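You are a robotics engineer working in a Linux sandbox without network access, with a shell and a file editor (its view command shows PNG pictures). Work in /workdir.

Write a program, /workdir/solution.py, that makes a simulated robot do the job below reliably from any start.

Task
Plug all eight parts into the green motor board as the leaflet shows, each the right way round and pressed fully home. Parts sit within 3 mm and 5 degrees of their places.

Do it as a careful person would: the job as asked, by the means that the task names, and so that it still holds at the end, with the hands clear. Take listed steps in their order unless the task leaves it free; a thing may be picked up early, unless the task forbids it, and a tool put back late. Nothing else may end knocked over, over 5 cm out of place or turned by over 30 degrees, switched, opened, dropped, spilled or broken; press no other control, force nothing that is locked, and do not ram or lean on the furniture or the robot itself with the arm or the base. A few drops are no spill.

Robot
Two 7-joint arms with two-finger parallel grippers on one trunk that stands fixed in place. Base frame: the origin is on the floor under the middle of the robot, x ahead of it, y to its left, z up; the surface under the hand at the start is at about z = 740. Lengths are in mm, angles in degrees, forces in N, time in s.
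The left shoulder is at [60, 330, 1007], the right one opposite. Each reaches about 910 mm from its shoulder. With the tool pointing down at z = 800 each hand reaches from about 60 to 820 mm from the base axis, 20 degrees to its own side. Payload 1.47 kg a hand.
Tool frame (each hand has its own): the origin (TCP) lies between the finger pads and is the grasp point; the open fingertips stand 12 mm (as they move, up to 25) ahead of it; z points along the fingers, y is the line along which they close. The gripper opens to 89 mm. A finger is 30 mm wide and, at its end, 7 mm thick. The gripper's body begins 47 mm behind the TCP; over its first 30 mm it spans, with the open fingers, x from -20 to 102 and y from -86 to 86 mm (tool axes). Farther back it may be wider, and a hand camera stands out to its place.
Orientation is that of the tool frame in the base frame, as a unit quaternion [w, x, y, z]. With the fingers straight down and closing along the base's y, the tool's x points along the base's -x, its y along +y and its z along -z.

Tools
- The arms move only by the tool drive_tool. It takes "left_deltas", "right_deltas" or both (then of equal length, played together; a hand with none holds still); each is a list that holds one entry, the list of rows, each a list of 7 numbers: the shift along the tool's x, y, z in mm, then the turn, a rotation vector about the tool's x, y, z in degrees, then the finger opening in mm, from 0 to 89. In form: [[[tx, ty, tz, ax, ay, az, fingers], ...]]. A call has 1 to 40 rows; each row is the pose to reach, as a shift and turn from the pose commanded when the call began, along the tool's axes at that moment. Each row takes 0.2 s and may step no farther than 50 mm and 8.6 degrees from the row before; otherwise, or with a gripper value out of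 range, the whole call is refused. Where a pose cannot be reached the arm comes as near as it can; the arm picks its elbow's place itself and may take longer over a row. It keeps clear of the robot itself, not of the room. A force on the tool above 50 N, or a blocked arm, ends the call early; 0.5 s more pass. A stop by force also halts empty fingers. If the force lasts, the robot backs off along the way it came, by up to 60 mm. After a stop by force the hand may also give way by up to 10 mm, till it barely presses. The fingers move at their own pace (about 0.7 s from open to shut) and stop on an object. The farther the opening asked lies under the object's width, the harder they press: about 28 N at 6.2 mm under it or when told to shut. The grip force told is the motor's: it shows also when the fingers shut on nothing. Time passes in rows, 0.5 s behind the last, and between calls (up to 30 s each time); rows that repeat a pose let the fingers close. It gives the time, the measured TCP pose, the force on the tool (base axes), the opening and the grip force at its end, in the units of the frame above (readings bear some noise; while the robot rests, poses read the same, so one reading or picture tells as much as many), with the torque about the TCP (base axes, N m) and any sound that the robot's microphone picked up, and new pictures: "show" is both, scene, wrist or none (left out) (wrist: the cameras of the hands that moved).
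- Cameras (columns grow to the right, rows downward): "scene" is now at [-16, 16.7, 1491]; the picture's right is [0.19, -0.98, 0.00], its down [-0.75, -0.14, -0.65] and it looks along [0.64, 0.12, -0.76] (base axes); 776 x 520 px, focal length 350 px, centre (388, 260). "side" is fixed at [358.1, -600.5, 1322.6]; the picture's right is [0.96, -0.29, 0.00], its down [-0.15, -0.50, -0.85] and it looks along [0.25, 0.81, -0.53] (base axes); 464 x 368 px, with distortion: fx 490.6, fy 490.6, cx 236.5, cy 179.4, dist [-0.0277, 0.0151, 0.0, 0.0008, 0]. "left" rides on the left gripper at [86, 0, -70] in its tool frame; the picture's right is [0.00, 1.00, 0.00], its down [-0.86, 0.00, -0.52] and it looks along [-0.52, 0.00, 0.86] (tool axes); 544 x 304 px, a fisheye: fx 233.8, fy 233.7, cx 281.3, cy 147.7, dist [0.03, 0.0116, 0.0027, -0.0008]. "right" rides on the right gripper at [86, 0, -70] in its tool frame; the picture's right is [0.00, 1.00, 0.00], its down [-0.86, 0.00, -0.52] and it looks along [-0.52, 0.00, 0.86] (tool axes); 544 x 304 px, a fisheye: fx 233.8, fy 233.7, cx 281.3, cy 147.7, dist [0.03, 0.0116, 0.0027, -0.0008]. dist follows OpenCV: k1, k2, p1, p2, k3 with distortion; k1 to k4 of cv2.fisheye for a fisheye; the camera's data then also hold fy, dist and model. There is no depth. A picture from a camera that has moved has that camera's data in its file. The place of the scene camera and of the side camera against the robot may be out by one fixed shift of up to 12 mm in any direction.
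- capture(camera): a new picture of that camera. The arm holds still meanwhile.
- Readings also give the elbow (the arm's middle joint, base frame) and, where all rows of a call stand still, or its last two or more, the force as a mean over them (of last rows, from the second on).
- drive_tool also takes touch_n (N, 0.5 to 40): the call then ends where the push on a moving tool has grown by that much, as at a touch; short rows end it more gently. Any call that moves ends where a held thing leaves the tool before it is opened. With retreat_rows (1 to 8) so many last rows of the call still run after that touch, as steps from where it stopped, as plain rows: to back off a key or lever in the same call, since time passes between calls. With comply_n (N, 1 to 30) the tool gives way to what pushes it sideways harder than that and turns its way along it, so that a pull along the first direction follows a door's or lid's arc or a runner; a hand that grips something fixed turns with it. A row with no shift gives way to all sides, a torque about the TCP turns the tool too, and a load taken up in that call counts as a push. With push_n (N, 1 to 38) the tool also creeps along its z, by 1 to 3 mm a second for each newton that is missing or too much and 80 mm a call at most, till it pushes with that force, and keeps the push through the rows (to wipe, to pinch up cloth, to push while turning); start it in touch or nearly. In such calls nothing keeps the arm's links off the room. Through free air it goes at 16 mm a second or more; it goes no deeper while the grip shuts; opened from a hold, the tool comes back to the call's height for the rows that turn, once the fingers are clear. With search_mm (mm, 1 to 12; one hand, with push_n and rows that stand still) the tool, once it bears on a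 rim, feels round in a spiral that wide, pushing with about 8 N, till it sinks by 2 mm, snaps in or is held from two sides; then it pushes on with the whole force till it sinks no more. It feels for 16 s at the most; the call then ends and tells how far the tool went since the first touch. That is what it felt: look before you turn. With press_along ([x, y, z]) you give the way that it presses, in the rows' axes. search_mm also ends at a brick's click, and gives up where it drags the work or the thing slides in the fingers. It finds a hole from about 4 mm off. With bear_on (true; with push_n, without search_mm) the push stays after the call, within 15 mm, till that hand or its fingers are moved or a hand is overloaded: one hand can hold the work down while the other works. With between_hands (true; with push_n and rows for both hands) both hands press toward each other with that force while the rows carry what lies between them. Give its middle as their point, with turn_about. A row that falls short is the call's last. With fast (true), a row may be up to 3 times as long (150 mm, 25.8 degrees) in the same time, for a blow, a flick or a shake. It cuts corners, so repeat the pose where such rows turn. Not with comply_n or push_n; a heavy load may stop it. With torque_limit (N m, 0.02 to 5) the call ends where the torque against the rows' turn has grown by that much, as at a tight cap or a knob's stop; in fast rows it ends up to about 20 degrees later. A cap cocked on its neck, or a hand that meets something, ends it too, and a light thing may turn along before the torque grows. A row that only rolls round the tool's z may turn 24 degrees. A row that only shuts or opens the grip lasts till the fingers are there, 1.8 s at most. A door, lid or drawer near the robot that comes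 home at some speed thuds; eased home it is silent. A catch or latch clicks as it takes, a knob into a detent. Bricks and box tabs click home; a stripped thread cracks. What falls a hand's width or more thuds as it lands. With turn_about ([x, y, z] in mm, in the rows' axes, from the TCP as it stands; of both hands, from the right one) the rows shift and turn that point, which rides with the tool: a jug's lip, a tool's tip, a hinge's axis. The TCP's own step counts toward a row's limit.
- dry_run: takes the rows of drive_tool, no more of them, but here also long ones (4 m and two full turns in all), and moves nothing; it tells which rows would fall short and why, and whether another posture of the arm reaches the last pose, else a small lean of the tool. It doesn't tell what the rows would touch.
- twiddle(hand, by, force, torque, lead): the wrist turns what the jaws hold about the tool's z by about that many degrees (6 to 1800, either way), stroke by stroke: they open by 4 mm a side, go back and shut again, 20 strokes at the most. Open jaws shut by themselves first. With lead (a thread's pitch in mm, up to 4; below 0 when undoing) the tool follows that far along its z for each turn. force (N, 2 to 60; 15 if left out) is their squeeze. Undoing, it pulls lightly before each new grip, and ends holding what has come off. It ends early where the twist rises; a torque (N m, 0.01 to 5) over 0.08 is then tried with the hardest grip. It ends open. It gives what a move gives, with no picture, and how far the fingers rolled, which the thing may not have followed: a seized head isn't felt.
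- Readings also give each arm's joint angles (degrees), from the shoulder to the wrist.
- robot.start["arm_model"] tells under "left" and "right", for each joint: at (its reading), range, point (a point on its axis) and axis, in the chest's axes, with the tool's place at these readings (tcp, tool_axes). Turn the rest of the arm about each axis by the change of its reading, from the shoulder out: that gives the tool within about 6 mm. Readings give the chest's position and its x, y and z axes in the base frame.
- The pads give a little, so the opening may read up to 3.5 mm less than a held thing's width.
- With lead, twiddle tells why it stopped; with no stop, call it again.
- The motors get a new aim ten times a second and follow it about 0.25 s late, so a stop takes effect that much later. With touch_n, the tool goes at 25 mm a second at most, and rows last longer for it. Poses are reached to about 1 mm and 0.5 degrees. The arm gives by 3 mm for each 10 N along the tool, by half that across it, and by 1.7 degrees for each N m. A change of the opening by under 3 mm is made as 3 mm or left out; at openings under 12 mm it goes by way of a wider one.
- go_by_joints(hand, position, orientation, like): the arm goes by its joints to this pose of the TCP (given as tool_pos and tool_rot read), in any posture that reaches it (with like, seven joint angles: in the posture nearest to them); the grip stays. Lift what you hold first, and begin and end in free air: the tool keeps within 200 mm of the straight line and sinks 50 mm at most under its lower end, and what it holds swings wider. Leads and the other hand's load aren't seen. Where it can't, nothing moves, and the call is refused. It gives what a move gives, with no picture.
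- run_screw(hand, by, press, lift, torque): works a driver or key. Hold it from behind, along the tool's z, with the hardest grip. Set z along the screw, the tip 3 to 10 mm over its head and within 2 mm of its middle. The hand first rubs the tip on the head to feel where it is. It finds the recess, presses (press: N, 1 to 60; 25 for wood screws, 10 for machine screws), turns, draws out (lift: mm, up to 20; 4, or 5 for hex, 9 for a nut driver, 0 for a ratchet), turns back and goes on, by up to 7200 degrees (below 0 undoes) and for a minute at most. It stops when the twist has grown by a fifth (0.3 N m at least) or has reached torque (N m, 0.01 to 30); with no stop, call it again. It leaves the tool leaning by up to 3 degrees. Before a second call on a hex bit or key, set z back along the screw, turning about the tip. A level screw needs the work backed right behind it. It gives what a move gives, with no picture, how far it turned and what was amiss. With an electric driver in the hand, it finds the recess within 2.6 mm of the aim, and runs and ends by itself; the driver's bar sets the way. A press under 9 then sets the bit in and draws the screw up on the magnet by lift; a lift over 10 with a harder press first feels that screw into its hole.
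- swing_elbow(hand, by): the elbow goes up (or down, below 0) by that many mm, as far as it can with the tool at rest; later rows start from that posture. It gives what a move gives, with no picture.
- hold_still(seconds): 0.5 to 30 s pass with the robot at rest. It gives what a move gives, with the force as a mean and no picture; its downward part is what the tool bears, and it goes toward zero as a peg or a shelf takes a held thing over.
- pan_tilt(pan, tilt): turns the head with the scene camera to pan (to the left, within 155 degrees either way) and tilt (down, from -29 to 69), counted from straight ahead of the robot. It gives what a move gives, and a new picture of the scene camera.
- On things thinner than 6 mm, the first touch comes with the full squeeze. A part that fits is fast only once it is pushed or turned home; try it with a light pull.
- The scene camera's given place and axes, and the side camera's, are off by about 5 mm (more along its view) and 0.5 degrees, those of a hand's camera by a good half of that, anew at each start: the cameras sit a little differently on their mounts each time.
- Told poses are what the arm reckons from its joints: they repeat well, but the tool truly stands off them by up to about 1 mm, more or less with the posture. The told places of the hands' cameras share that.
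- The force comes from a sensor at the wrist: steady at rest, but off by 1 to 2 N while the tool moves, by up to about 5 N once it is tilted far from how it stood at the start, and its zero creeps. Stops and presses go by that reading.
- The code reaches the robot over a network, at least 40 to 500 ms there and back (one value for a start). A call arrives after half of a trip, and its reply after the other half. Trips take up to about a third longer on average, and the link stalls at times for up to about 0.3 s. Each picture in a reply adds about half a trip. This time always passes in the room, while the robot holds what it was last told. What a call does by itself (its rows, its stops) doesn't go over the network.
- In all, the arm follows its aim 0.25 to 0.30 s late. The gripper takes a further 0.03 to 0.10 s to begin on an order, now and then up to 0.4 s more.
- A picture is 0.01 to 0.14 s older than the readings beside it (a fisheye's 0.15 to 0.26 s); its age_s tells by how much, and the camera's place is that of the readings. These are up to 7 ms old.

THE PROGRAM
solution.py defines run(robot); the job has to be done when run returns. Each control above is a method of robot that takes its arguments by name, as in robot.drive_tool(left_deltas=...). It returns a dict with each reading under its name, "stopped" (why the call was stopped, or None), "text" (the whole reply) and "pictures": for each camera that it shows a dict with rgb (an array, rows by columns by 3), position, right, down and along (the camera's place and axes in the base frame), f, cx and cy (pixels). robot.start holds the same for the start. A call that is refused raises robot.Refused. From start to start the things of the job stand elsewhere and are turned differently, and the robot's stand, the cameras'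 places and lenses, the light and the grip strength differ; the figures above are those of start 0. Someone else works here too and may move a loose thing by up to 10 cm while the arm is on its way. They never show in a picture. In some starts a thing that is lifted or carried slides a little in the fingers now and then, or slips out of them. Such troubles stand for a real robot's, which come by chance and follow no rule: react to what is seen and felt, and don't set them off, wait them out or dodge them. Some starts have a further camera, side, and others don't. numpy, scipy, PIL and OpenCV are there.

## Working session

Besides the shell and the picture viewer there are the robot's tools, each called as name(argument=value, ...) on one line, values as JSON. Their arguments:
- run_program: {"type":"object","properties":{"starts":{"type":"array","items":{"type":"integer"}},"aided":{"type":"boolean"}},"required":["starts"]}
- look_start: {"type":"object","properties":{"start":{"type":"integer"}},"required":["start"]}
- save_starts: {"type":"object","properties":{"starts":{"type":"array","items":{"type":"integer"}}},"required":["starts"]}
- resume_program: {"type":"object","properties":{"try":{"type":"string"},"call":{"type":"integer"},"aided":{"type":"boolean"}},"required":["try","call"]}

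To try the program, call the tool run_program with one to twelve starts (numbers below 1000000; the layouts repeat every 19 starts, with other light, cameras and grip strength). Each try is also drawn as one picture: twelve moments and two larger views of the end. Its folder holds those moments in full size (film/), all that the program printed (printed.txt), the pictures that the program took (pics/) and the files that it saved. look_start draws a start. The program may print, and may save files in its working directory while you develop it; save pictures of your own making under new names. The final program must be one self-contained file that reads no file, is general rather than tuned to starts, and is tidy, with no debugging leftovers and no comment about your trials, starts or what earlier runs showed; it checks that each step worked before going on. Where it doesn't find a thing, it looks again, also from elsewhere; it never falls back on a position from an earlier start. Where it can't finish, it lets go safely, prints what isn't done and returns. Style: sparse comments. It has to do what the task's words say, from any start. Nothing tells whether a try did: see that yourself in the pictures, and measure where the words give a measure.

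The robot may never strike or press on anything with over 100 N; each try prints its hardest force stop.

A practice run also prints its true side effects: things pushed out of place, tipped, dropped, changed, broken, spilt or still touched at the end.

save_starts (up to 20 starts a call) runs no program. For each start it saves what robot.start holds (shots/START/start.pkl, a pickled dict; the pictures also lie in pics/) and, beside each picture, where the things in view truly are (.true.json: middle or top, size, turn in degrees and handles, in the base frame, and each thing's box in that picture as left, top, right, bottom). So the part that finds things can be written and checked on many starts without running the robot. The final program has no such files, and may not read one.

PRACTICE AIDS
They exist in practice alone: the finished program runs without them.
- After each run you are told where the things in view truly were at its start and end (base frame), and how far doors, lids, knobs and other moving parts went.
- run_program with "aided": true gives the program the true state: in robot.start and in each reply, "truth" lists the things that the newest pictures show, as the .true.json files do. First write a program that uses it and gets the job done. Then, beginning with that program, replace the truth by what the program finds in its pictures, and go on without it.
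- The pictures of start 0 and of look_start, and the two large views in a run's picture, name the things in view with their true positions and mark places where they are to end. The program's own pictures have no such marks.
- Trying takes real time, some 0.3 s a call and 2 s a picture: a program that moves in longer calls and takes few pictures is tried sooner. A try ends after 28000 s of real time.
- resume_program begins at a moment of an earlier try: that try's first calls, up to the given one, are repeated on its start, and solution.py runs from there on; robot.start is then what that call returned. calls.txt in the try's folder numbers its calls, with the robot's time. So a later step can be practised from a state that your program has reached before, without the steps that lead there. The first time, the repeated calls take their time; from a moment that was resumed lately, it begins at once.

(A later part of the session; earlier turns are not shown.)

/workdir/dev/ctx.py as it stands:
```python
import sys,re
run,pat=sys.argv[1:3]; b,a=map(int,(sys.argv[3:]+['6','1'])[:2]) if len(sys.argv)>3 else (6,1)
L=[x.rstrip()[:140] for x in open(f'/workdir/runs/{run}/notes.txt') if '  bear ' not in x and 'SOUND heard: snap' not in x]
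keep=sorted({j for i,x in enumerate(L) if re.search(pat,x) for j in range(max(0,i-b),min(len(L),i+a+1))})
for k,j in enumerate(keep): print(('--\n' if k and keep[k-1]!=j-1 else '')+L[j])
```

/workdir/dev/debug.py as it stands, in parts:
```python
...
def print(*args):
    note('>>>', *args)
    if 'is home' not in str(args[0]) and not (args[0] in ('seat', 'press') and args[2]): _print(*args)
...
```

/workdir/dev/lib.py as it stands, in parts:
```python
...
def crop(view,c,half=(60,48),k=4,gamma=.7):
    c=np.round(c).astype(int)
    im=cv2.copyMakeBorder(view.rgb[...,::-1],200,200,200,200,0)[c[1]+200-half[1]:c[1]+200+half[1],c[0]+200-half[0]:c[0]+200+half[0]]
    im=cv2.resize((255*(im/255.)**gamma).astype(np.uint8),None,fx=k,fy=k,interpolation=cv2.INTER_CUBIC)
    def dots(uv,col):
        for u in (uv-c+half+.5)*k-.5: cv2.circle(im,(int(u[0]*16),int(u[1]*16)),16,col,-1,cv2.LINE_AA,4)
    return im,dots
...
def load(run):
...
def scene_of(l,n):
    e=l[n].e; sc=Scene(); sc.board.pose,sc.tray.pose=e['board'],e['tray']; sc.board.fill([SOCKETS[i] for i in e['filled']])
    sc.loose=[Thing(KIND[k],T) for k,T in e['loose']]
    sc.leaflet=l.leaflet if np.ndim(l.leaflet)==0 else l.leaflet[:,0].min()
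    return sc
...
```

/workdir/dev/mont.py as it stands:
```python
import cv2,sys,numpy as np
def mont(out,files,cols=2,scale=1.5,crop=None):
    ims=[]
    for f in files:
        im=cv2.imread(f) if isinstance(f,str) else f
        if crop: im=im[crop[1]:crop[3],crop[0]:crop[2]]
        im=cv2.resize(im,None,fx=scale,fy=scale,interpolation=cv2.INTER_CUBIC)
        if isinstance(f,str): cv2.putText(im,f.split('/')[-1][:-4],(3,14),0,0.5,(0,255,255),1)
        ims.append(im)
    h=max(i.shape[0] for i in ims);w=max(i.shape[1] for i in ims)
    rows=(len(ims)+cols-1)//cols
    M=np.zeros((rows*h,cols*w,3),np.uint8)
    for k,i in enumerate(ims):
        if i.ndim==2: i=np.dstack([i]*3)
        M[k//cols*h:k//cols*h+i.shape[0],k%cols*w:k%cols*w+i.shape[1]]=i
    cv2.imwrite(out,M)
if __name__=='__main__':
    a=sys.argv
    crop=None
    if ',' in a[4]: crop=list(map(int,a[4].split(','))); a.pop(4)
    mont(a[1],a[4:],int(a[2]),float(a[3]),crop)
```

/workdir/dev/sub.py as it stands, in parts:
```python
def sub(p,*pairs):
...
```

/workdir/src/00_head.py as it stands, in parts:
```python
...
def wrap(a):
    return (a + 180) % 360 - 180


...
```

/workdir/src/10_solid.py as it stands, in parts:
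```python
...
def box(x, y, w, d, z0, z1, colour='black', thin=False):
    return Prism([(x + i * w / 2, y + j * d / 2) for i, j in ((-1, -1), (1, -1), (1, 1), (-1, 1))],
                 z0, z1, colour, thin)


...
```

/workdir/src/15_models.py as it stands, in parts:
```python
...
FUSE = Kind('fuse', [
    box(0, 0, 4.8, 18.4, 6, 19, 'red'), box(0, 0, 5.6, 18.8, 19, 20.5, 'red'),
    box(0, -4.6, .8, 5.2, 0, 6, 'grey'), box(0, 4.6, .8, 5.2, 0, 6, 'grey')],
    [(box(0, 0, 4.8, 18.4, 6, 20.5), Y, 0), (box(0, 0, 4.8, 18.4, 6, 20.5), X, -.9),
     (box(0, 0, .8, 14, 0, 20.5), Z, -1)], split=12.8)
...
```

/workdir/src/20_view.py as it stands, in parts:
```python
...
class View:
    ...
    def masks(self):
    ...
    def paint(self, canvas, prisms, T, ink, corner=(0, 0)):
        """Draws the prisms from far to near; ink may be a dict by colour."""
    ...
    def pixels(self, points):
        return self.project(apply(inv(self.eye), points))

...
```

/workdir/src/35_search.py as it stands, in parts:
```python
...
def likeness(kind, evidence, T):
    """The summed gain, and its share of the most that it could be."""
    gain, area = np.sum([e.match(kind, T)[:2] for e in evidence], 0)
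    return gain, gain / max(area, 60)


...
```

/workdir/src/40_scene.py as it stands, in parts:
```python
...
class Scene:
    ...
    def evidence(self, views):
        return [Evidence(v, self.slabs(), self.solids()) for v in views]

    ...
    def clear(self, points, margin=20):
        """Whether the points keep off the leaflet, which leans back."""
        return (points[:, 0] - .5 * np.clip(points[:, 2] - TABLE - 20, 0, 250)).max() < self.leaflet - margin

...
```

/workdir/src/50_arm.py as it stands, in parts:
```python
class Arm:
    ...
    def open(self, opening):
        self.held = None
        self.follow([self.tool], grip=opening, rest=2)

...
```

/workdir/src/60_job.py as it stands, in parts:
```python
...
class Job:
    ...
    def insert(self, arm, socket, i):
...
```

```bash
cd /workdir; python3 dev/ctx.py 021_start7 'seat relay' 4 3; echo ======; python3 dev/ctx.py 021_start9 'held up' 5 2; echo ======;  python3 dev/ctx.py 021_start11 'out of the' 4 2; echo =====; python3 dev/ctx.py 021_start10 'slipped' 6 8
```

```text
267  61 hold [ 0. -0.] 0.88 130 free [-0.   0.   0.  -0.5 -0.1  0.1] 0.89 18.20
269  62     true-in-hand [ 0.6 -0.6 -1. ] tilt 3 1
269  62 hold [ 0.1 -0. ] 0.86 127 free [-0.  -0.   0.  -0.1  0.1  0. ] 0.84 18.20
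271  62 touch [-0.7  0.3  0.7]
279  62 >>> seat relay False 27
286  63     true-in-hand [ 0.1 -0.  -1.5] tilt 3 1
286  63 hold [ 0.1 -0. ] 0.88 130 free [ 0.   0.  -0.  -0.5 -4.5  0. ] 0.90 18.20
286  63 foot [-0.8  0.9  1.2]
287  63 lift [ 0.1 -0.5 -0.4]
289  64     true-in-hand [ 0.4  0.2 -1.6] tilt 3 1
289  64 hold [ 0.1 -0. ] 0.90 132 free [-0.1 -0.   0.  -0.1 -0.   0. ] 0.90 18.20
291  64 touch [0.3 0.3 0.9]
295  64 >>> seat relay False 26
298  65     true-in-hand [ 1.4 -0.3 -1.7] tilt 0 1
298  65 hold [-0.  -0.1] 0.70 103 free [ 0.   0.6 -0.  -3.5 -3.6  0.1] 0.83 18.20
298  65 foot [ 0.5 -0.3  0.1]
299  65 lift [-0.4 -0.6 -0.4]
301  66     true-in-hand [ 0.7 -0.5 -1.5] tilt 0 1
301  66 hold [ 0.1 -0. ] 0.76 112 free [-0.   0.1 -0.  -0.6 -3.9  0. ] 0.89 18.20
303  66 touch [-0.4  0.   0.8]
308  66 >>> seat relay False 28
315  67     true-in-hand [ 0.7 -0.2 -1.1] tilt 1 1
315  67 hold [ 0.1 -0. ] 0.84 124 free [-0.  -0.1  0.   0.7 -4.  -0. ] 0.92 18.20
315  67 foot [-0.  -0.2 -2.5]
======
  0   0 jump left [390. 200. 895.] [  38.  -20.  -15.  118.   -5.   82. -155.]
  6   2 jump left [370. 470. 940.] [ 21. -17.   0. 147.   0.  50.  22.]
  7   2 jump right [ 390. -200.  895.] [ 117.  -40.  -88.   98.  -41.   85. -147.]
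 13   4 jump right [ 370. -470.  940.] [ 21. -17.   1. 147.   0.  50.  21.]
 26   7 >>> Trying again: the left hand was held up.
 36   8 >>> Trying again: the left hand was held up.
 39   8 jump left [370. 470. 940.] [-113.   82.  120.  137.  -62.  103.   30.]
 49  12 examine left processor module ([547.2 -32.3 763. ] 0.06 0.88)
======
 27  10 plans ((1.35 left insert) (0.50 left set_down) (-inf right insert) (0.50 right set_down))
 28  10 jump right [ 370. -470.  940.] [-139.   46.  124.  142.  -38.   72.    9.]
 35  13 examine left processor module ([647.  -82.3 763.7] 0.03 0.94)
 35  13 plans ((1.35 left insert) (0.50 left set_down))
 35  13 >>> Trying again: a pose is out of the left hand's reach.
 37  13 plans ((1.13 left insert) (0.50 left set_down) (-inf right insert) (0.50 right set_down))
 37  13 >>> Trying again: a pose is out of the left hand's reach.
 39  13 plans ((1.10 left insert) (0.50 left set_down) (-inf right insert) (0.50 right set_down))
 39  13 >>> Trying again: a pose is out of the left hand's reach.
 41  13 plans ((0.89 left insert) (0.50 left set_down) (-inf right insert) (0.50 right set_down))
 43  14 pick [-0.  -0.2  0.  -0.2 -0.6  0. ] 0.93 0.81
=====
409 105 pick [ 0.1  0.3  0.1 -0.1  0.1 -0.7] 1.00 0.58
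412 105 grasp 14.80 15.20 None [-0.1 -0.1 -0.2  0.  -0.1 -0. ]
413 106     true-in-hand [ 0.3 -0.3 -0.8] tilt 0 0
413 106 hold [ 0.1 -0.1] 0.79 83 free [ 0.1 -0.1  0.  -0.6  0.1  0. ] 0.78 15.20
414 106 lift [-0.1  0.2 -0.5]
416 106 STOP stopped in row 8 (left hand): the held thing left the tool; the commanded pose is now the measured one
416 106 >>> Trying again: the terminal plug slipped out.
424 109 examine left terminal plug ([744.2 161.4 753.1] 3.94 1.03)
424 109 plans ((1.32 left insert) (0.56 left set_down) (-inf right insert) (-inf right set_down))
430 112 examine left terminal plug ([744.1 161.1 753.6] 3.39 0.88)
430 112 plans ((1.32 left insert) (0.55 left set_down))
432 113 pick [ 0.1 -0.3 -0.1 -0.1  0.2  0.3] 0.98 0.82
435 113 grasp 14.80 15.20 None [ 0.2 -0.   0.6  0.4 -0.2  0.1]
436 114     true-in-hand [-0.   0.  -0.3] tilt 3 3
436 114 hold [ 0.1 -0.3] 0.70 74 free [-0.   0.3 -0.  -2.3 -1.1  0. ] 0.80 15.20
```

```bash
cd /workdir; sed -n 1,200p runs/021_start9/moves.txt | awk '$1>=14 && $1<=42' | cut -c1-420; echo; awk '$1>=20 && $1<=43' runs/021_start11/moves.txt | cut -c1-330;  python3 dev/ctx.py 021_start7 'seat relay' 0 12 | tail -16
```

```text
 15 l {'pace': 35} want [170.6 278.7 -15.3  11.   17.9 -63.1] off [ 1.6 -0.4 -0.8 -0.1 -0.3 -0.2] F [ 0.5  0.6 -0.2] q [-17   8  43 114 -28  63 103] open 88.9 | 
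 16 l {'rest': 1, 'show': 'wrist'} want [ 0.  0. -0. -0.  0. -0.] off [-0.2 -0.2  0.3 -0.   0.   0.1] F [ 0.5  0.7 -0.1] q [-17   8  43 114 -28  63 103] open 88.9 | 
 17 l {'pace': 35} want [ 159.3 -275.5   72.2  -10.8  -17.7   63.2] off [ 0.8  0.7 -0.9  0.2  0.1  0. ] F [ 0.1  0.1 -0.2] q [-24 -24   0 145   0  59 -24] open 88.9 | 
 18 r {'pace': 35} want [ 193.  -397.9  -16.    -9.    18.4   52.4] off [ 4.  -0.5 -1.  -0.1 -0.3  0.1] F [ 0.  -0.1 -0.2] q [ -1  23  42  97 -37  71 106] open 88.9 | 
 19 r {} want [-4.   0.5  1.   0.1  0.3 -0.1] off [-1.5 -0.6  0.5  0.3 -0.   0.3] F [ 0.2  0.  -0.2] q [ -1  23  42  98 -38  70 107] open 88.9 | 
 20 r {'rest': 1, 'show': 'wrist'} want [ 0. -0.  0.  0.  0. -0.] off [ 0.1 -0.  -0.2  0.   0.  -0. ] F [ 0.2  0.1 -0.1] q [ -1  23  42  98 -38  70 107] open 88.9 | 
 21 r {'pace': 35} want [ 1.4  0.6 -0.3 -0.3  0.  -0.3] off [-0.3 -0.2 -0.1 -0.4  0.1  0.1] F [ 0.2 -0.2 -0.1] q [  0  23  42  97 -38  72 107] open 88.9 | 
 22 r {'rest': 1, 'show': 'wrist'} want [ 0. -0.  0. -0.  0.  0.] off [1.  0.6 0.4 0.1 0.1 0. ] F [ 0.  -0.2  0. ] q [  0  23  42  97 -38  71 106] open 88.9 | 
 23 r {'pace': 35} want [183.9 392.9  84.8   9.5 -18.6 -52.2] off [ 1.4  0.5  0.6  0.5  0.2 -0.2] F [0.4 0.1 0.2] q [-25 -23   0 144   1  59 -25] open 88.9 | 
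 24 l {'pace': 35} want [-221.6  718.4  128.1   -0.2   -0.1    5.1] off [ 11.4 -56.4 -10.8   0.1  -0.   -0.3] F [ 0.   0.1 -0.3] q [-54 -36 127 110  36  52  50] open 88.9 | 
 25 l {} want [ -0.   -0.2 -79.7  -0.   -0.   -0. ] off [ 0.1 -1.1 52.4 -0.   0.   0.1] F [ 0.   0.  -0.3] q [-53 -32 125 110  33  55  52] open 88.9 | 
 26 l {} want [ -0.1   1.1 -52.4  -0.   -0.   -0.1] off [ 0.1 -1.  52.6 -0.  -0.  -0. ] F [-0.1 -0.1 -0.1] q [-53 -32 125 110  33  55  52] open 88.9 | 
 27 l {'grip': 89, 'rest': 2} want [ 0.  0.  0. -0. -0. -0.] off [ 0.  0.  0. -0. -0. -0.] F [ 0.1 -0.2 -0.2] q [-53 -32 125 110  33  55  52] open 88.9 | 
 28 l {'pace': 12} want [  0.   0. -50.  -0.  -0.  -0.] off [-0.  -0.1 50.  -0.  -0.  -0. ] F [ 0.  -0.1 -0.2] q [-53 -32 125 110  33  55  52] open 88.9 | 
 29 l {'pace': 35} want [ 147.6 -677.2  -91.3   -0.1    0.    -4.8] off [-0.2 -0.2  1.2  0.  -0.3 -0.1] F [-0.3 -0.2 -0.1] q [-20 -23  -4 144  -2  59 -23] open 88.9 | 
 30 r {'pace': 35} want [ 190.8 -399.1  -10.8   -9.7   18.6   52.1] off [-1.7 -0.1  3.6 -0.6  0.2  0.1] F [-0.1  0.2  0.2] q [ -1  24  44  97 -39  72 107] open 88.9 | 
 31 r {} want [ 1.7  0.1 -3.6  0.6 -0.2 -0.1] off [ 0.1  0.1 -0.5  0.3  0.  -0.2] F [ 0.3 -0.2 -0.1] q [ -2  23  44  98 -38  71 106] open 88.9 | 
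 32 r {'rest': 1, 'show': 'wrist'} want [ 0.  0.  0. -0.  0.  0.] off [-0.1 -0.1  0.2 -0.   0.   0. ] F [ 0.3 -0.1  0.2] q [ -2  23  44  98 -38  71 106] open 88.9 | 
 33 r {'pace': 35} want [182.8 395.1  80.6   8.9 -18.7 -51.7] off [ 0.4  0.5 -1.   0.  -0.   0.1] F [0.4 0.2 0.2] q [-26 -24   2 144   1  59 -25] open 88.9 | 
 34 l {'pace': 35} want [-213.6  717.2  128.8    0.     0.3    4.5] off [ 10.  -49.9  -8.   -0.1   0.2  -0.4] F [-0.2 -0.1  0.1] q [ 34  35  50 110 -34  52  97] open 88.9 | 
 35 l {} want [  0.3   0.2 -80.7  -0.    0.    0. ] off [-0.4 -0.6 56.9 -0.1  0.  -0. ] F [-0.2  0.1  0.2] q [ 24  41  64 108 -44  60 103] open 88.9 | 
 36 l {} want [  0.4   0.7 -56.9   0.1  -0.    0. ] off [-0.2 -0.6 57.1 -0.1  0.  -0. ] F [-0.1  0.1  0.1] q [ 24  41  64 108 -44  60 103] open 88.9 | 
 37 l {'grip': 89, 'rest': 2} want [ 0.  0. -0. -0.  0.  0.] off [ 0.  0. -0. -0.  0.  0.] F [-0.1  0.1  0. ] q [ 24  41  64 108 -44  60 103] open 88.9 | 
 38 l {'pace': 12} want [  0.   0. -50.  -0.   0.   0.] off [ 0.  0. 50. -0.  0.  0.] F [-0.1  0.1  0.1] q [ 24  41  64 108 -44  60 103] open 88.9 | 
 39 l {'pace': 35} want [ 152.4 -679.8  -99.1    0.2   -0.2   -4. ] off [ 2.3  0.6 -1.7 -0.1 -0.1  0.2] F [ 0.2 -0.2 -0.1] q [-113   82  120  137  -62  103   30] open 88.9 | 
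 41 r {'pace': 35} want [ 189.4 -400.2  -13.2   -9.1   18.6   51.9] off [-1.  -0.7  0.3  0.  -0.1  0. ] F [ 0.2 -0.2 -0.5] q [ -3  24  46  97 -39  72 107] open 88.9 | 
 42 r {'rest': 1, 'show': 'wrist'} want [ 0.  0.  0. -0. -0.  0.] off [-0.4  0.4  0.1  0.1 -0.1 -0.2] F [0. 0. 0.] q [ -4  24  46  97 -39  72 107] open 88.9 | 

 20 r {'pace': 35} want [112.9 -59.7  41.5  -3.2   0.1   9.1] off [ 0.1 -0.1 -1.1 -0.   0.   0.1] F [-0.3 -0.3 -0.1] q [  4  40  33  69 -41  80 102] open 88.4 | 
 21 r {'rest': 1, 'show': 'wrist'} want [ 0. -0.  0.  0.  0.  0.] off [-0.  -0.   0.1  0.  -0.2  0. ] F [-0.4 -0.3 -0.1] q [  4  40  33  69 -41  80 102] open 88.4 | 
 22 r {'pace': 35} want [-113.     8.7  107.1    1.7  -19.8  -10.1] off [ 1.   0.1  1.1 -0.1  0.3  0. ] F [-0.2  0.   0. ] q [ -5  50  42  82 -36  62  95] open 88.4 | 
 23 r {'rest': 1, 'show': 'wrist'} want [ 0. -0.  0. -0. -0. -0.] off [-0.1  0.  -0.1  0.1 -0.1  0. ] F [-0.1  0.   0. ] q [ -5  50  42  82 -36  62  95] open 88.4 | 
 24 r {'pace': 35} want [  2.8  27.9   0.8  13.3  16.8 -74.2] off [0.4 0.2 0.3 0.1 0.1 0. ] F [-0.6  0.1 -0.2] q [-25  42  51 110 -59  32  39] open 88.4 | 
 25 r {'rest': 1, 'show': 'wrist'} want [ 0. -0. -0.  0.  0.  0.] off [-0.  -0.2 -0.   0.1 -0.1  0.2] F [-0.4  0.   0.1] q [-25  42  51 110 -59  32  39] open 88.4 | 
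 26 r {'pace': 35} want [ 24.7  10.6   6.9  12.9 -17.3 -74.4] off [ 0.2 -0.5 -0.3  0.1 -0.1 -0.2] F [-0.2  0.   0. ] q [-17  60  61  80 -53  71 -49] open 88.4 | 
 27 r {'rest': 1, 'show': 'wrist'} want [ 0. -0.  0. -0. -0.  0.] off [-0.2  0.1  0.5 -0.1 -0.1  0.2] F [-0.3 -0.1 -0.1] q [-17  60  61  80 -53  71 -49] open 88.4 | 
 28 r {'pace': 35} want [-335.2 -328.2 -123.3    0.1    0.1   98. ] off [ 0.3  0.  -0.5  0.   0.  -0.2] F [ 0.1 -0.1 -0.1] q [-139   46  124  142  -38   72    9] open 88.4 | 
 30 l {'pace': 35} want [271.2 559.1 121.9  -0.1  -0.3 -40.2] off [ 2.7  0.4 -0.8  0.2 -0.2 -0.1] F [-0.3 -0.1  0.2] q [ 29  68  19  37 -18  77  81] open 88.4 | 
 31 l {'rest': 1, 'show': 'wrist'} want [ 0. -0.  0. -0.  0.  0.] off [-0.4  1.2  0.8  0.   0.   0.1] F [-0.4  0.   0.1] q [ 30  68  19  37 -18  77  81] open 88.4 | 
 32 l {'pace': 35} want [  1.3 -29.6   3.3 -13.1  17.3  74.1] off [-0.4 -0.7 -0.6  0.2 -0.  -0.3] F [-0.1  0.1  0. ] q [  9  46  32  91 -38  33  24] open 88.4 | 
 33 l {'rest': 1, 'show': 'wrist'} want [ 0.  0.  0. -0.  0.  0.] off [-0.1  0.6  0.3 -0.  -0.1 -0.1] F [-0.2 -0.2  0. ] q [  9  46  32  91 -38  33  24] open 88.4 | 
 34 l {'pace': 35} want [ 26.2 -10.4   6.1 -13.1 -16.9  74.6] off [-0.7 -0.4 -0.2  0.2  0.5 -0.1] F [-0.3  0.  -0.1] q [ 20  70  41  40 -38  78 -64] open 88.4 | 
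 35 l {'rest': 1, 'show': 'wrist'} want [-0.  0. -0. -0.  0.  0.] off [ 0.9  0.3  0.6 -0.  -0.2  0.4] F [0.3 0.  0.1] q [ 20  70  41  40 -38  78 -65] open 88.4 | 
 36 l {'grip': 89, 'rest': 2} want [ 0.  0.  0.  0. -0. -0.] off [ 0.  -0.  -0.1  0.  -0.  -0. ] F [ 0.1  0.  -0.1] q [ 20  70  41  40 -38  78 -65] open 88.4 | 
 37 l {'pace': 12} want [  0.   0. -50.   0.  -0.  -0.] off [ 0.   0.3 -1.   0.   0.2  0.2] F [-0.5 -0.2 -0.1] q [ 23  69  40  32 -37  86 -67] open 88.4 | 
 38 l {'grip': 89, 'rest': 2} want [-0. -0.  0.  0.  0.  0.] off [-0.1  0.1  0.5 -0.  -0.2 -0.2] F [-0.2 -0.6 -0.1] q [ 23  69  40  32 -37  86 -67] open 88.4 | 
 39 l {'pace': 12} want [ -0.   0. -50.   0.  -0.  -0.] off [ 0.4  1.  29.9  0.1 -0.3  0. ] F [-0.3 -0.3 -0.2] q [ 27  70  37  23 -35  90 -70] open 88.4 | 
 40 l {'grip': 89, 'rest': 2} want [ 0.  0. -0. -0. -0.  0.] off [-0.1 -0.1 -0.2 -0.  -0.   0. ] F [-0.3 -0.5 -0.2] q [ 27  70  37  23 -35  90 -70] open 88.4 | 
 41 l {'pace': 12} want [  0.   0. -50.  -0.  -0.   0.] off [-0.3  1.8 39.5  0.   0.2 -0. ] F [ 0.  -0.2 -0.4] q [ 28  71  36  20 -33  92 -70] open 88.4 | 
 42 l {'pace': 35} want [  4.8  -0.7  74.4   1.4   9.7 -20.6] off [ 0.9 -0.9 -0.7  0.   0.2 -0.2] F [-0.2  0.1 -0.3] q [ 14  61  36  58 -25  63 -47] open 53.5 | 
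 43 l {'rest': 1, 'show': 'wrist'} want [-0.  0.  0.  0. -0.  0.] off [-0.4  0.2  0.4 -0.   0.   0.1] F [-0.2 -0.2 -0.6] q [ 13  61  36  58 -25  63 -47] open 53.5 | 
301  66     true-in-hand [ 0.7 -0.5 -1.5] tilt 0 1
301  66 hold [ 0.1 -0. ] 0.76 112 free [-0.   0.1 -0.  -0.6 -3.9  0. ] 0.89 18.20
303  66 touch [-0.4  0.   0.8]
308  66 >>> seat relay False 28
315  67     true-in-hand [ 0.7 -0.2 -1.1] tilt 1 1
315  67 hold [ 0.1 -0. ] 0.84 124 free [-0.  -0.1  0.   0.7 -4.  -0. ] 0.92 18.20
315  67 foot [-0.  -0.2 -2.5]
326  67 >>> press relay True 4.50 0.20 33
337  70 misfit relay [ 0.3 -0.3  0.6 -1.2 -0.5 -0.3] 1.28
337  70 >>> 5: the relay is home.
337  70 plans ((-inf left insert) (-0.20 left set_down) (0.18 left pass_over) (-inf right insert) (-0.20 right set_down) (0.18 right pass_ov
344  73 examine right fuse ([637.5  42.5 753.4] 88.44 0.83)
344  73 plans ((-inf right insert) (-0.20 right set_down) (0.18 right pass_over))
346  74 pick [-0.2  0.2  0.2 -0.3 -0.1  0.2] 0.79 0.59
350  74 grasp 18.40 18.80 None [-0.4 -0.  -1.9  0.1 -0.  -0.2]
351  75     true-in-hand [-0.  -0.3 -0.5] tilt 86 89
```

```bash
cd /workdir; cat dev/show.py; python3 dev/ctx.py 021_start6 'has been moved' 4 1; grep -n "" runs/021_start9/notes.txt | sed -n 1,14p | cut -c1-150
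```

```text
from lib import *
ims=[]
for a in sys.argv[1:]:
    run,n,name=a.split(','); n=int(n); kind=[k for k in KINDS if name in k.name][0]
    l=load(run); vs=[l[k] for k in (n-2,n-1,n) if not l[k].far and l[k].side==l[n].side]; sc=scene_of(l,n)
    A=np.zeros((3,3)); b=np.zeros(3)
    for v in vs:
        P=np.eye(3)-np.outer(v.eye[:3,2],v.eye[:3,2]); A+=P; b+=P@v.eye[:3,3]
    pt=np.linalg.solve(A,b)
    t=min([t for v in vs for t in v.truth if t['name']==kind.name],key=lambda t:norm(t['centre']-pt)); print(t,pt)
    sc.loose=[t for t in sc.loose if norm((t.middle-pt)[:2])>70]
    print('seeds',[b.round() for e in sc.evidence(vs) for b in e.blobs(kind) if norm(b-pt)<70])
    sc.update(vs,pt,kind); th=sc.closest(kind,np.array(t["centre"]),99); print(th and (th.middle,th.trust,angle(th.pose[:3,2],Z)))
    row=[]
    for v in (vs*2)[:3]:
        c=v.pixels(np.array(t['centre'])); im,dots=crop(v,c,(50,50),2); row.append(im)
        if th: dots(v.pixels(apply(th.pose,edge_marks(kind.shape,v,th.pose,1.5)[0])),(0,0,255))
        keep=v.rgb; m=np.zeros_like(keep)
        for k,col in (('black',(0,0,90)),('grey',(150,150,150)),('purple',(160,0,200)),('yellow',(255,255,0)),('foam',(255,150,150)),('blue',(0,80,255)),('orange',(255,120,0)),('red',(255,0,0)),('green',(0,255,0)),('board',(0,110,0)),('pin',(255,255,200))): m[v.masks[k]]=col
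        v.rgb=m; row.append(crop(v,c,(50,50),2)[0]); v.rgb=keep
    ims.append(np.hstack(row))
cv2.imwrite('v/a.png',np.vstack(ims))
272  68 >>> Trying again: the fuse slipped out.
281  71 examine left fuse ([579.5  30.  761.4] 89.34 0.40)
281  71 plans ((-inf left insert) (-0.20 left set_down) (-inf right insert) (-0.20 right set_down))
283  72 pick [-0.3 -0.2  0.1 -0.   0.   1.5] 0.91 0.13
283  72 >>> Trying again: the fuse has been moved.
291  75 examine left fuse ([579.3  30.  761.7] 89.18 0.40)
291  75 plans ((-inf left insert) (-0.20 left set_down) (-inf right insert) (-0.20 right set_down))
293  76 pick [ 0.2 -0.2  0.2 -0.1  0.1 -1.1] 0.78 0.14
293  76 >>> Trying again: the fuse has been moved.
301  79 examine left fuse ([579.3  29.7 761.6] 89.37 0.40)
301  79 plans ((-inf left insert) (-0.20 left set_down) (-inf right insert) (-0.20 right set_down))
303  80 pick [-0.3  0.1  0.2 -0.1  0.1  0.4] 0.81 0.09
303  80 >>> Trying again: the fuse has been moved.
311  83 examine left fuse ([579.4  29.9 761.5] 89.33 0.44)
1:  0   0 jump left [390. 200. 895.] [  38.  -20.  -15.  118.   -5.   82. -155.]
2:  6   2 jump left [370. 470. 940.] [ 21. -17.   0. 147.   0.  50.  22.]
3:  7   2 jump right [ 390. -200.  895.] [ 117.  -40.  -88.   98.  -41.   85. -147.]
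4: 13   4 jump right [ 370. -470.  940.] [ 21. -17.   1. 147.   0.  50.  21.]
5: 26   7 >>> Trying again: the left hand was held up.
6: 36   8 >>> Trying again: the left hand was held up.
7: 39   8 jump left [370. 470. 940.] [-113.   82.  120.  137.  -62.  103.   30.]
8: 49  12 examine left processor module ([547.2 -32.3 763. ] 0.06 0.88)
9: 49  12 plans ((1.40 left insert) (0.56 left set_down) (1.29 right insert) (0.56 right set_down))
10: 51  13 pick [ 0.2  0.3 -0.5 -0.3 -0.7  0.1] 0.91 0.76
11: 55  13 grasp 23.80 24.20 None [ 0.3 -0.9  1.   0.3 -0.3  0.1]
12: 56  14     true-in-hand [-0.5  0.5 -1.4] tilt 0 1
13: 56  14 hold [-0.7 -0. ] 0.75 193 free [-0.7  0.1  0.  -1.8  0.1  0.2] 0.78 24.20
14: 57  14 lift [-0.3  0.2 -0.5]
```

```bash
cd /workdir; export OMP_NUM_THREADS=1 OPENBLAS_NUM_THREADS=1; python3 dev/show.py 021_start6,71,fuse; cat > /tmp/a.py <<'E'
import sys; sys.path.insert(0,'/workdir/dev')
from lib import *
l=load('021_start6'); a=cv2.imread('v/a.png')
v=l[72]; im,_=crop(v,v.pixels(np.array([579.5,30,761.4])),(100,50),2)
keep=v.rgb; m=np.zeros_like(keep)
for k,col in (('black',(0,0,90)),('grey',(150,150,150)),('foam',(255,150,150)),('orange',(255,120,0)),('red',(255,0,0)),('board',(0,110,0))): m[v.masks[k]]=col
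v.rgb=m; im2,_=crop(v,v.pixels(np.array([579.5,30,761.4])),(100,50),2)
l9=load('021_start9')
b=np.hstack([im,im2,np.zeros((200,400,3),np.uint8)])
c=np.hstack([l9[7].rgb[...,::-1],l9[6].rgb[...,::-1],np.zeros((304,112,3),np.uint8)])
cv2.imwrite('v/a.png',np.vstack([a,b,c]))
E
python3 /tmp/a.py
```

```text
{'name': 'fuse', 'centre': [581.0, 27.0, 761.0], 'size': [6.0, 19.0, 20.0], 'yaw': 34.0, 'tilt': 90, 'foot_top_z': [752.0, 771.0]} [584.67   9.28 756.89]
seeds [array([578.,  29., 760.]), array([577.,  32., 760.]), array([579.,  33., 760.])]
(array([579.54,  30.04, 761.33]), np.float64(0.39421894508028527), np.float64(89.35289148165832))
```

View /workdir/v/a.png

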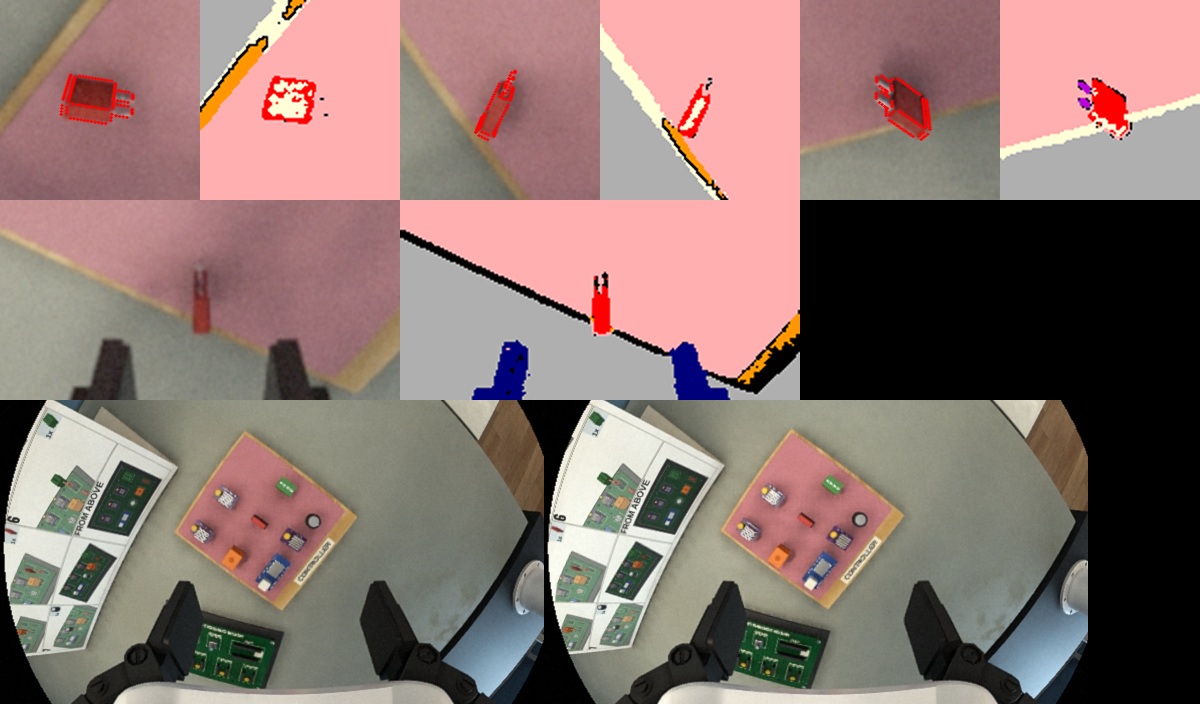

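```bash
cd /workdir; export OMP_NUM_THREADS=1 OPENBLAS_NUM_THREADS=1; cat > /tmp/a.py <<'E'
import sys; sys.path.insert(0,'/workdir/dev')
from lib import *
l=load('021_start6')
for n in (69,70,71,72):
    v=l[n]; sc=scene_of(l,n); T=[T for k,T in l[72].e['loose'] if k=='fuse'][0]; sc.loose=[t for t in sc.loose if t.kind is not FUSE]
    e=sc.evidence([v])[0]; d=np.zeros(v.clear.shape,np.uint8); v.paint(d,FUSE.prisms,T,{'red':1,'grey':2})
    hsv=cv2.cvtColor((v.soft/v.camera.white).astype(np.float32),cv2.COLOR_RGB2HSV)
    r=d==1
    print(n,r.sum(),(d==2).sum(),'red',v.masks['red'][r].mean().round(2),'known',e.known[r].mean().round(2),'foam',v.masks['foam'][r].mean().round(2),np.percentile(wrap(hsv[r][:,0]),(10,50,90)),np.percentile(hsv[r][:,1],(10,50,90)), 'foam hsv',np.percentile(wrap(hsv[v.masks['foam']][:,0]),(10,50,90)),np.percentile(hsv[v.masks['foam']][:,1],(10,50,90)),likeness(FUSE,[e],T))
import json
for s in range(19):
    for f in sorted(glob.glob(f'shots/{s}/pics/*scene.true.json'))[:1]:
        t=json.load(open(f)); t=t if isinstance(t,list) else t.get('things',t)
        print(s,[(x['name'][:5],x.get('tilt')) for x in t if x.get('tilt')], [(x['name'][:5],np.round(x['centre'][:2]).tolist()) for x in t if 'board' in x['name'] or 'tray' in x['name'] or 'fuse' in x['name']])
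E
python3 /tmp/a.py; for r in runs/02[01]*; do echo $r $(grep -c ' pass ' $r/notes.txt) $(grep -c 'slipped' $r/notes.txt) $(grep -c 'shifted' $r/notes.txt); done
```

```text
69 575 125 red 0.88 known 0.15 foam 0.15 [-6.43  0.97  2.87] [0.5  0.76 0.84] foam hsv [-16.75 -14.06 -11.55] [0.37 0.38 0.4 ] (np.float64(89.39821173157014), np.float64(0.3487518355359765))
70 260 40 red 0.79 known 0.2 foam 0.19 [-5.54  0.54  3.22] [0.49 0.66 0.75] foam hsv [-15.71 -13.7  -11.01] [0.36 0.38 0.4 ] (np.float64(44.554637560088906), np.float64(0.34486297711934133))
71 456 116 red 0.79 known 0.11 foam 0.15 [-5.79 -0.84  5.21] [0.42 0.72 0.76] foam hsv [-17.27 -14.06 -11.21] [0.37 0.39 0.41] (np.float64(86.90392907142193), np.float64(0.33164337798432036))
72 268 40 red 0.66 known 0.17 foam 0.19 [-9.    0.3   4.69] [0.4  0.65 0.77] foam hsv [-16.6  -14.38 -11.82] [0.36 0.38 0.4 ] (np.float64(27.18330340461725), np.float64(0.19344262295081965))
0 [('relay', 90), ('fuse', 86)] [('motor', [634.0, 141.0]), ('fuse', [622.0, -31.0]), ('modul', [595.0, -80.0])]
1 [('termi', 90)] [('motor', [593.0, 179.0]), ('fuse', [600.0, -80.0]), ('modul', [595.0, -80.0])]
2 [('fuse', 86)] [('motor', [587.0, 228.0]), ('fuse', [586.0, -51.0]), ('modul', [595.0, -28.0])]
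3 [] [('motor', [637.0, 213.0]), ('fuse', [650.0, -80.0]), ('modul', [645.0, -80.0])]
4 [('fuse', 86)] [('motor', [635.0, 103.0]), ('fuse', [621.0, -136.0]), ('modul', [595.0, -130.0])]
5 [('fuse', 86)] [('motor', [677.0, 104.0]), ('fuse', [632.0, -150.0]), ('modul', [645.0, -130.0])]
6 [('relay', 4), ('fuse', 86)] [('motor', [561.0, 269.0]), ('fuse', [569.0, 9.0]), ('modul', [585.0, -35.0])]
7 [('relay', 90), ('fuse', 86)] [('motor', [537.0, 288.0]), ('fuse', [638.0, 39.0]), ('modul', [595.0, 20.0])]
8 [('termi', 90)] [('motor', [598.0, 236.0]), ('fuse', [600.0, -30.0]), ('modul', [595.0, -30.0])]
9 [] [('motor', [536.0, 130.0]), ('fuse', [600.0, -80.0]), ('modul', [595.0, -80.0])]
10 [('fuse', 86)] [('motor', [722.0, 234.0]), ('fuse', [718.0, -49.0]), ('modul', [695.0, -30.0])]
11 [('relay', 90)] [('motor', [654.0, 178.0]), ('fuse', [700.0, -130.0]), ('modul', [695.0, -130.0])]
12 [('fuse', 86)] [('motor', [636.0, 172.0]), ('fuse', [604.0, -108.0]), ('modul', [594.0, -82.0])]
13 [('fuse', 86)] [('motor', [603.0, 148.0]), ('fuse', [567.0, -75.0]), ('modul', [590.0, -77.0])]
14 [('fuse', 86)] [('motor', [613.0, 69.0]), ('fuse', [586.0, -166.0]), ('modul', [590.0, -185.0])]
15 [('relay', 90), ('termi', 90)] [('motor', [554.0, 210.0]), ('fuse', [593.0, -79.0]), ('modul', [588.0, -80.0])]
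16 [('fuse', 86), ('termi', 90)] [('motor', [634.0, 175.0]), ('fuse', [629.0, -82.0]), ('modul', [595.0, -80.0])]
17 [] [('motor', [543.0, 213.0]), ('fuse', [600.0, -80.0]), ('modul', [595.0, -80.0])]
18 [] [('motor', [696.0, 196.0]), ('fuse', [699.0, -79.0]), ('modul', [694.0, -79.0])]
runs/020_start1 0 2 0
runs/020_start2 1 0 1
runs/020_start3 0 0 2
runs/020_start4 1 0 0
runs/021_start10 1 1 0
runs/021_start11 1 0 0
runs/021_start5 2 3 0
runs/021_start6 1 3 0
runs/021_start7 2 0 0
runs/021_start9 0 0 0
```

```bash
cd /workdir; cat dev/sub.py; cat > /tmp/e.py <<'E'
import sys; sys.path.insert(0,'/workdir/dev')
from sub import sub
sub('15_models.py',("box(0, -4.6, .8, 5.2, 0, 6, 'grey'), box(0, 4.6, .8, 5.2, 0, 6, 'grey')","box(0, -4.6, .8, 5.2, 0, 6, 'pin'), box(0, 4.6, .8, 5.2, 0, 6, 'pin')"))
E
python3 /tmp/e.py; cat dev/reg.py; export OMP_NUM_THREADS=1 OPENBLAS_NUM_THREADS=1; python3 - <<'E'
import pickle,numpy as np
s=pickle.load(open('/workdir/shots/0/start.pkl','rb')); print(s['arm_model']['left']['range'], np.round(s['arm_model']['left']['point']).tolist())
E
```

```text
def sub(p,*pairs):
    p='/workdir/src/'+p; s=open(p).read()
    for a,b in pairs:
        if isinstance(a,tuple):
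            i=s.index(a[0]); j=s.index(a[1],i) if a[1] else len(s); s=s[:i]+b+s[j:]
        else:
            assert a in s,(p,a); s=s.replace(a,b)
    open(p,'w').write(s)
from lib import *
import re,time
def box_centre(k):
    c=np.concatenate([p.corners for p in k.prisms]); return (c.min(0)+c.max(0))/2
bad=0;tot=0;trs=collections.defaultdict(list)
for run in sys.argv[1:]:
    l=load(run); done=[]
    for line in open(f'runs/{run}/notes.txt'):
        m=re.match(r'\s*(\d+)\s+(\d+) examine (\w+) ([a-z ]+?) (None|\()',line)
        if not m: continue
        n=int(m[2]); vs=[l[k] for k in (n-2,n-1,n) if not l[k].far and l[k].side==m[3]]
        A=np.zeros((3,3)); b=np.zeros(3)
        for v in vs:
            P=np.eye(3)-np.outer(v.eye[:3,2],v.eye[:3,2]); A+=P; b+=P@v.eye[:3,3]
        pt=np.linalg.solve(A,b); sc=scene_of(l,n); sc.loose=[t for t in sc.loose if norm((t.middle-pt)[:2])>70]
        for g in sc.grounds:
            if norm(g.pose[:3,3]-pt)<170: g.follow(vs)
        t0=time.time(); sc.update(vs,pt,KIND[m[4]]); dt=time.time()-t0
        found=[t for t in sc.loose if norm((t.middle-pt)[:2])<70]; out=[]
        for t in vs[-1].truth:
            if t['name'] in KIND and norm((t['centre']-pt)[:2])<55:
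                k=KIND[t['name']]
                if any(norm(apply(sc.board.pose@s.pose,box_centre(k))-t['centre'])<4 for s in sc.board.filled): continue
                f=[x for x in found if x.kind is k and norm(apply(x.pose,box_centre(k))-t['centre'])<12]; tot+=1
                if not f: out.append(f"MISS {k.name} {t['centre']} tilt {t['tilt']}"); bad+=1; continue
                f=f[0]; found.remove(f); d=apply(f.pose,box_centre(k))-t['centre']; dt_=angle(f.pose[:3,2],Z)-t['tilt']; trs[k.name].append(f.trust)
                if norm(d[:2])>(3.3 if "start14" in run else 2.2) or abs(d[2])>3.9 or abs(dt_)>3.5: out.append(f"OFF {k.name} {d.round(1)} tilt {t['tilt']} {dt_:+.0f} trust {f.trust:.2f} r{norm((t['centre']-pt)[:2]):.0f}"); bad+=1
        for f in found:
            if not any(t['name']==f.kind.name and norm(t['centre']-f.middle)<14 for v in vs for t in v.truth): out.append(f'FALSE {f.kind.name} {f.middle.round()} {f.trust:.2f}'); bad+=1
        if out: print(run,n,m[3],m[4],round(dt,1),out,flush=True)
print('bad',bad,'of',tot,{k:np.percentile(v,(0,10,50)).round(2).tolist() for k,v in trs.items()})
[[-175.0, 175.0], [-116.0, 118.0], [-175.0, 175.0], [-3.0, 181.0], [-175.0, 175.0], [-95.0, 178.0], [-175.0, 175.0]] [[60.0, 330.0, 0.0], [60.0, 330.0, 0.0], [5.0, 430.0, 270.0], [44.0, 400.0, 289.0], [314.0, 177.0, 316.0], [314.0, 177.0, 316.0], [370.0, 126.0, 219.0]]
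```

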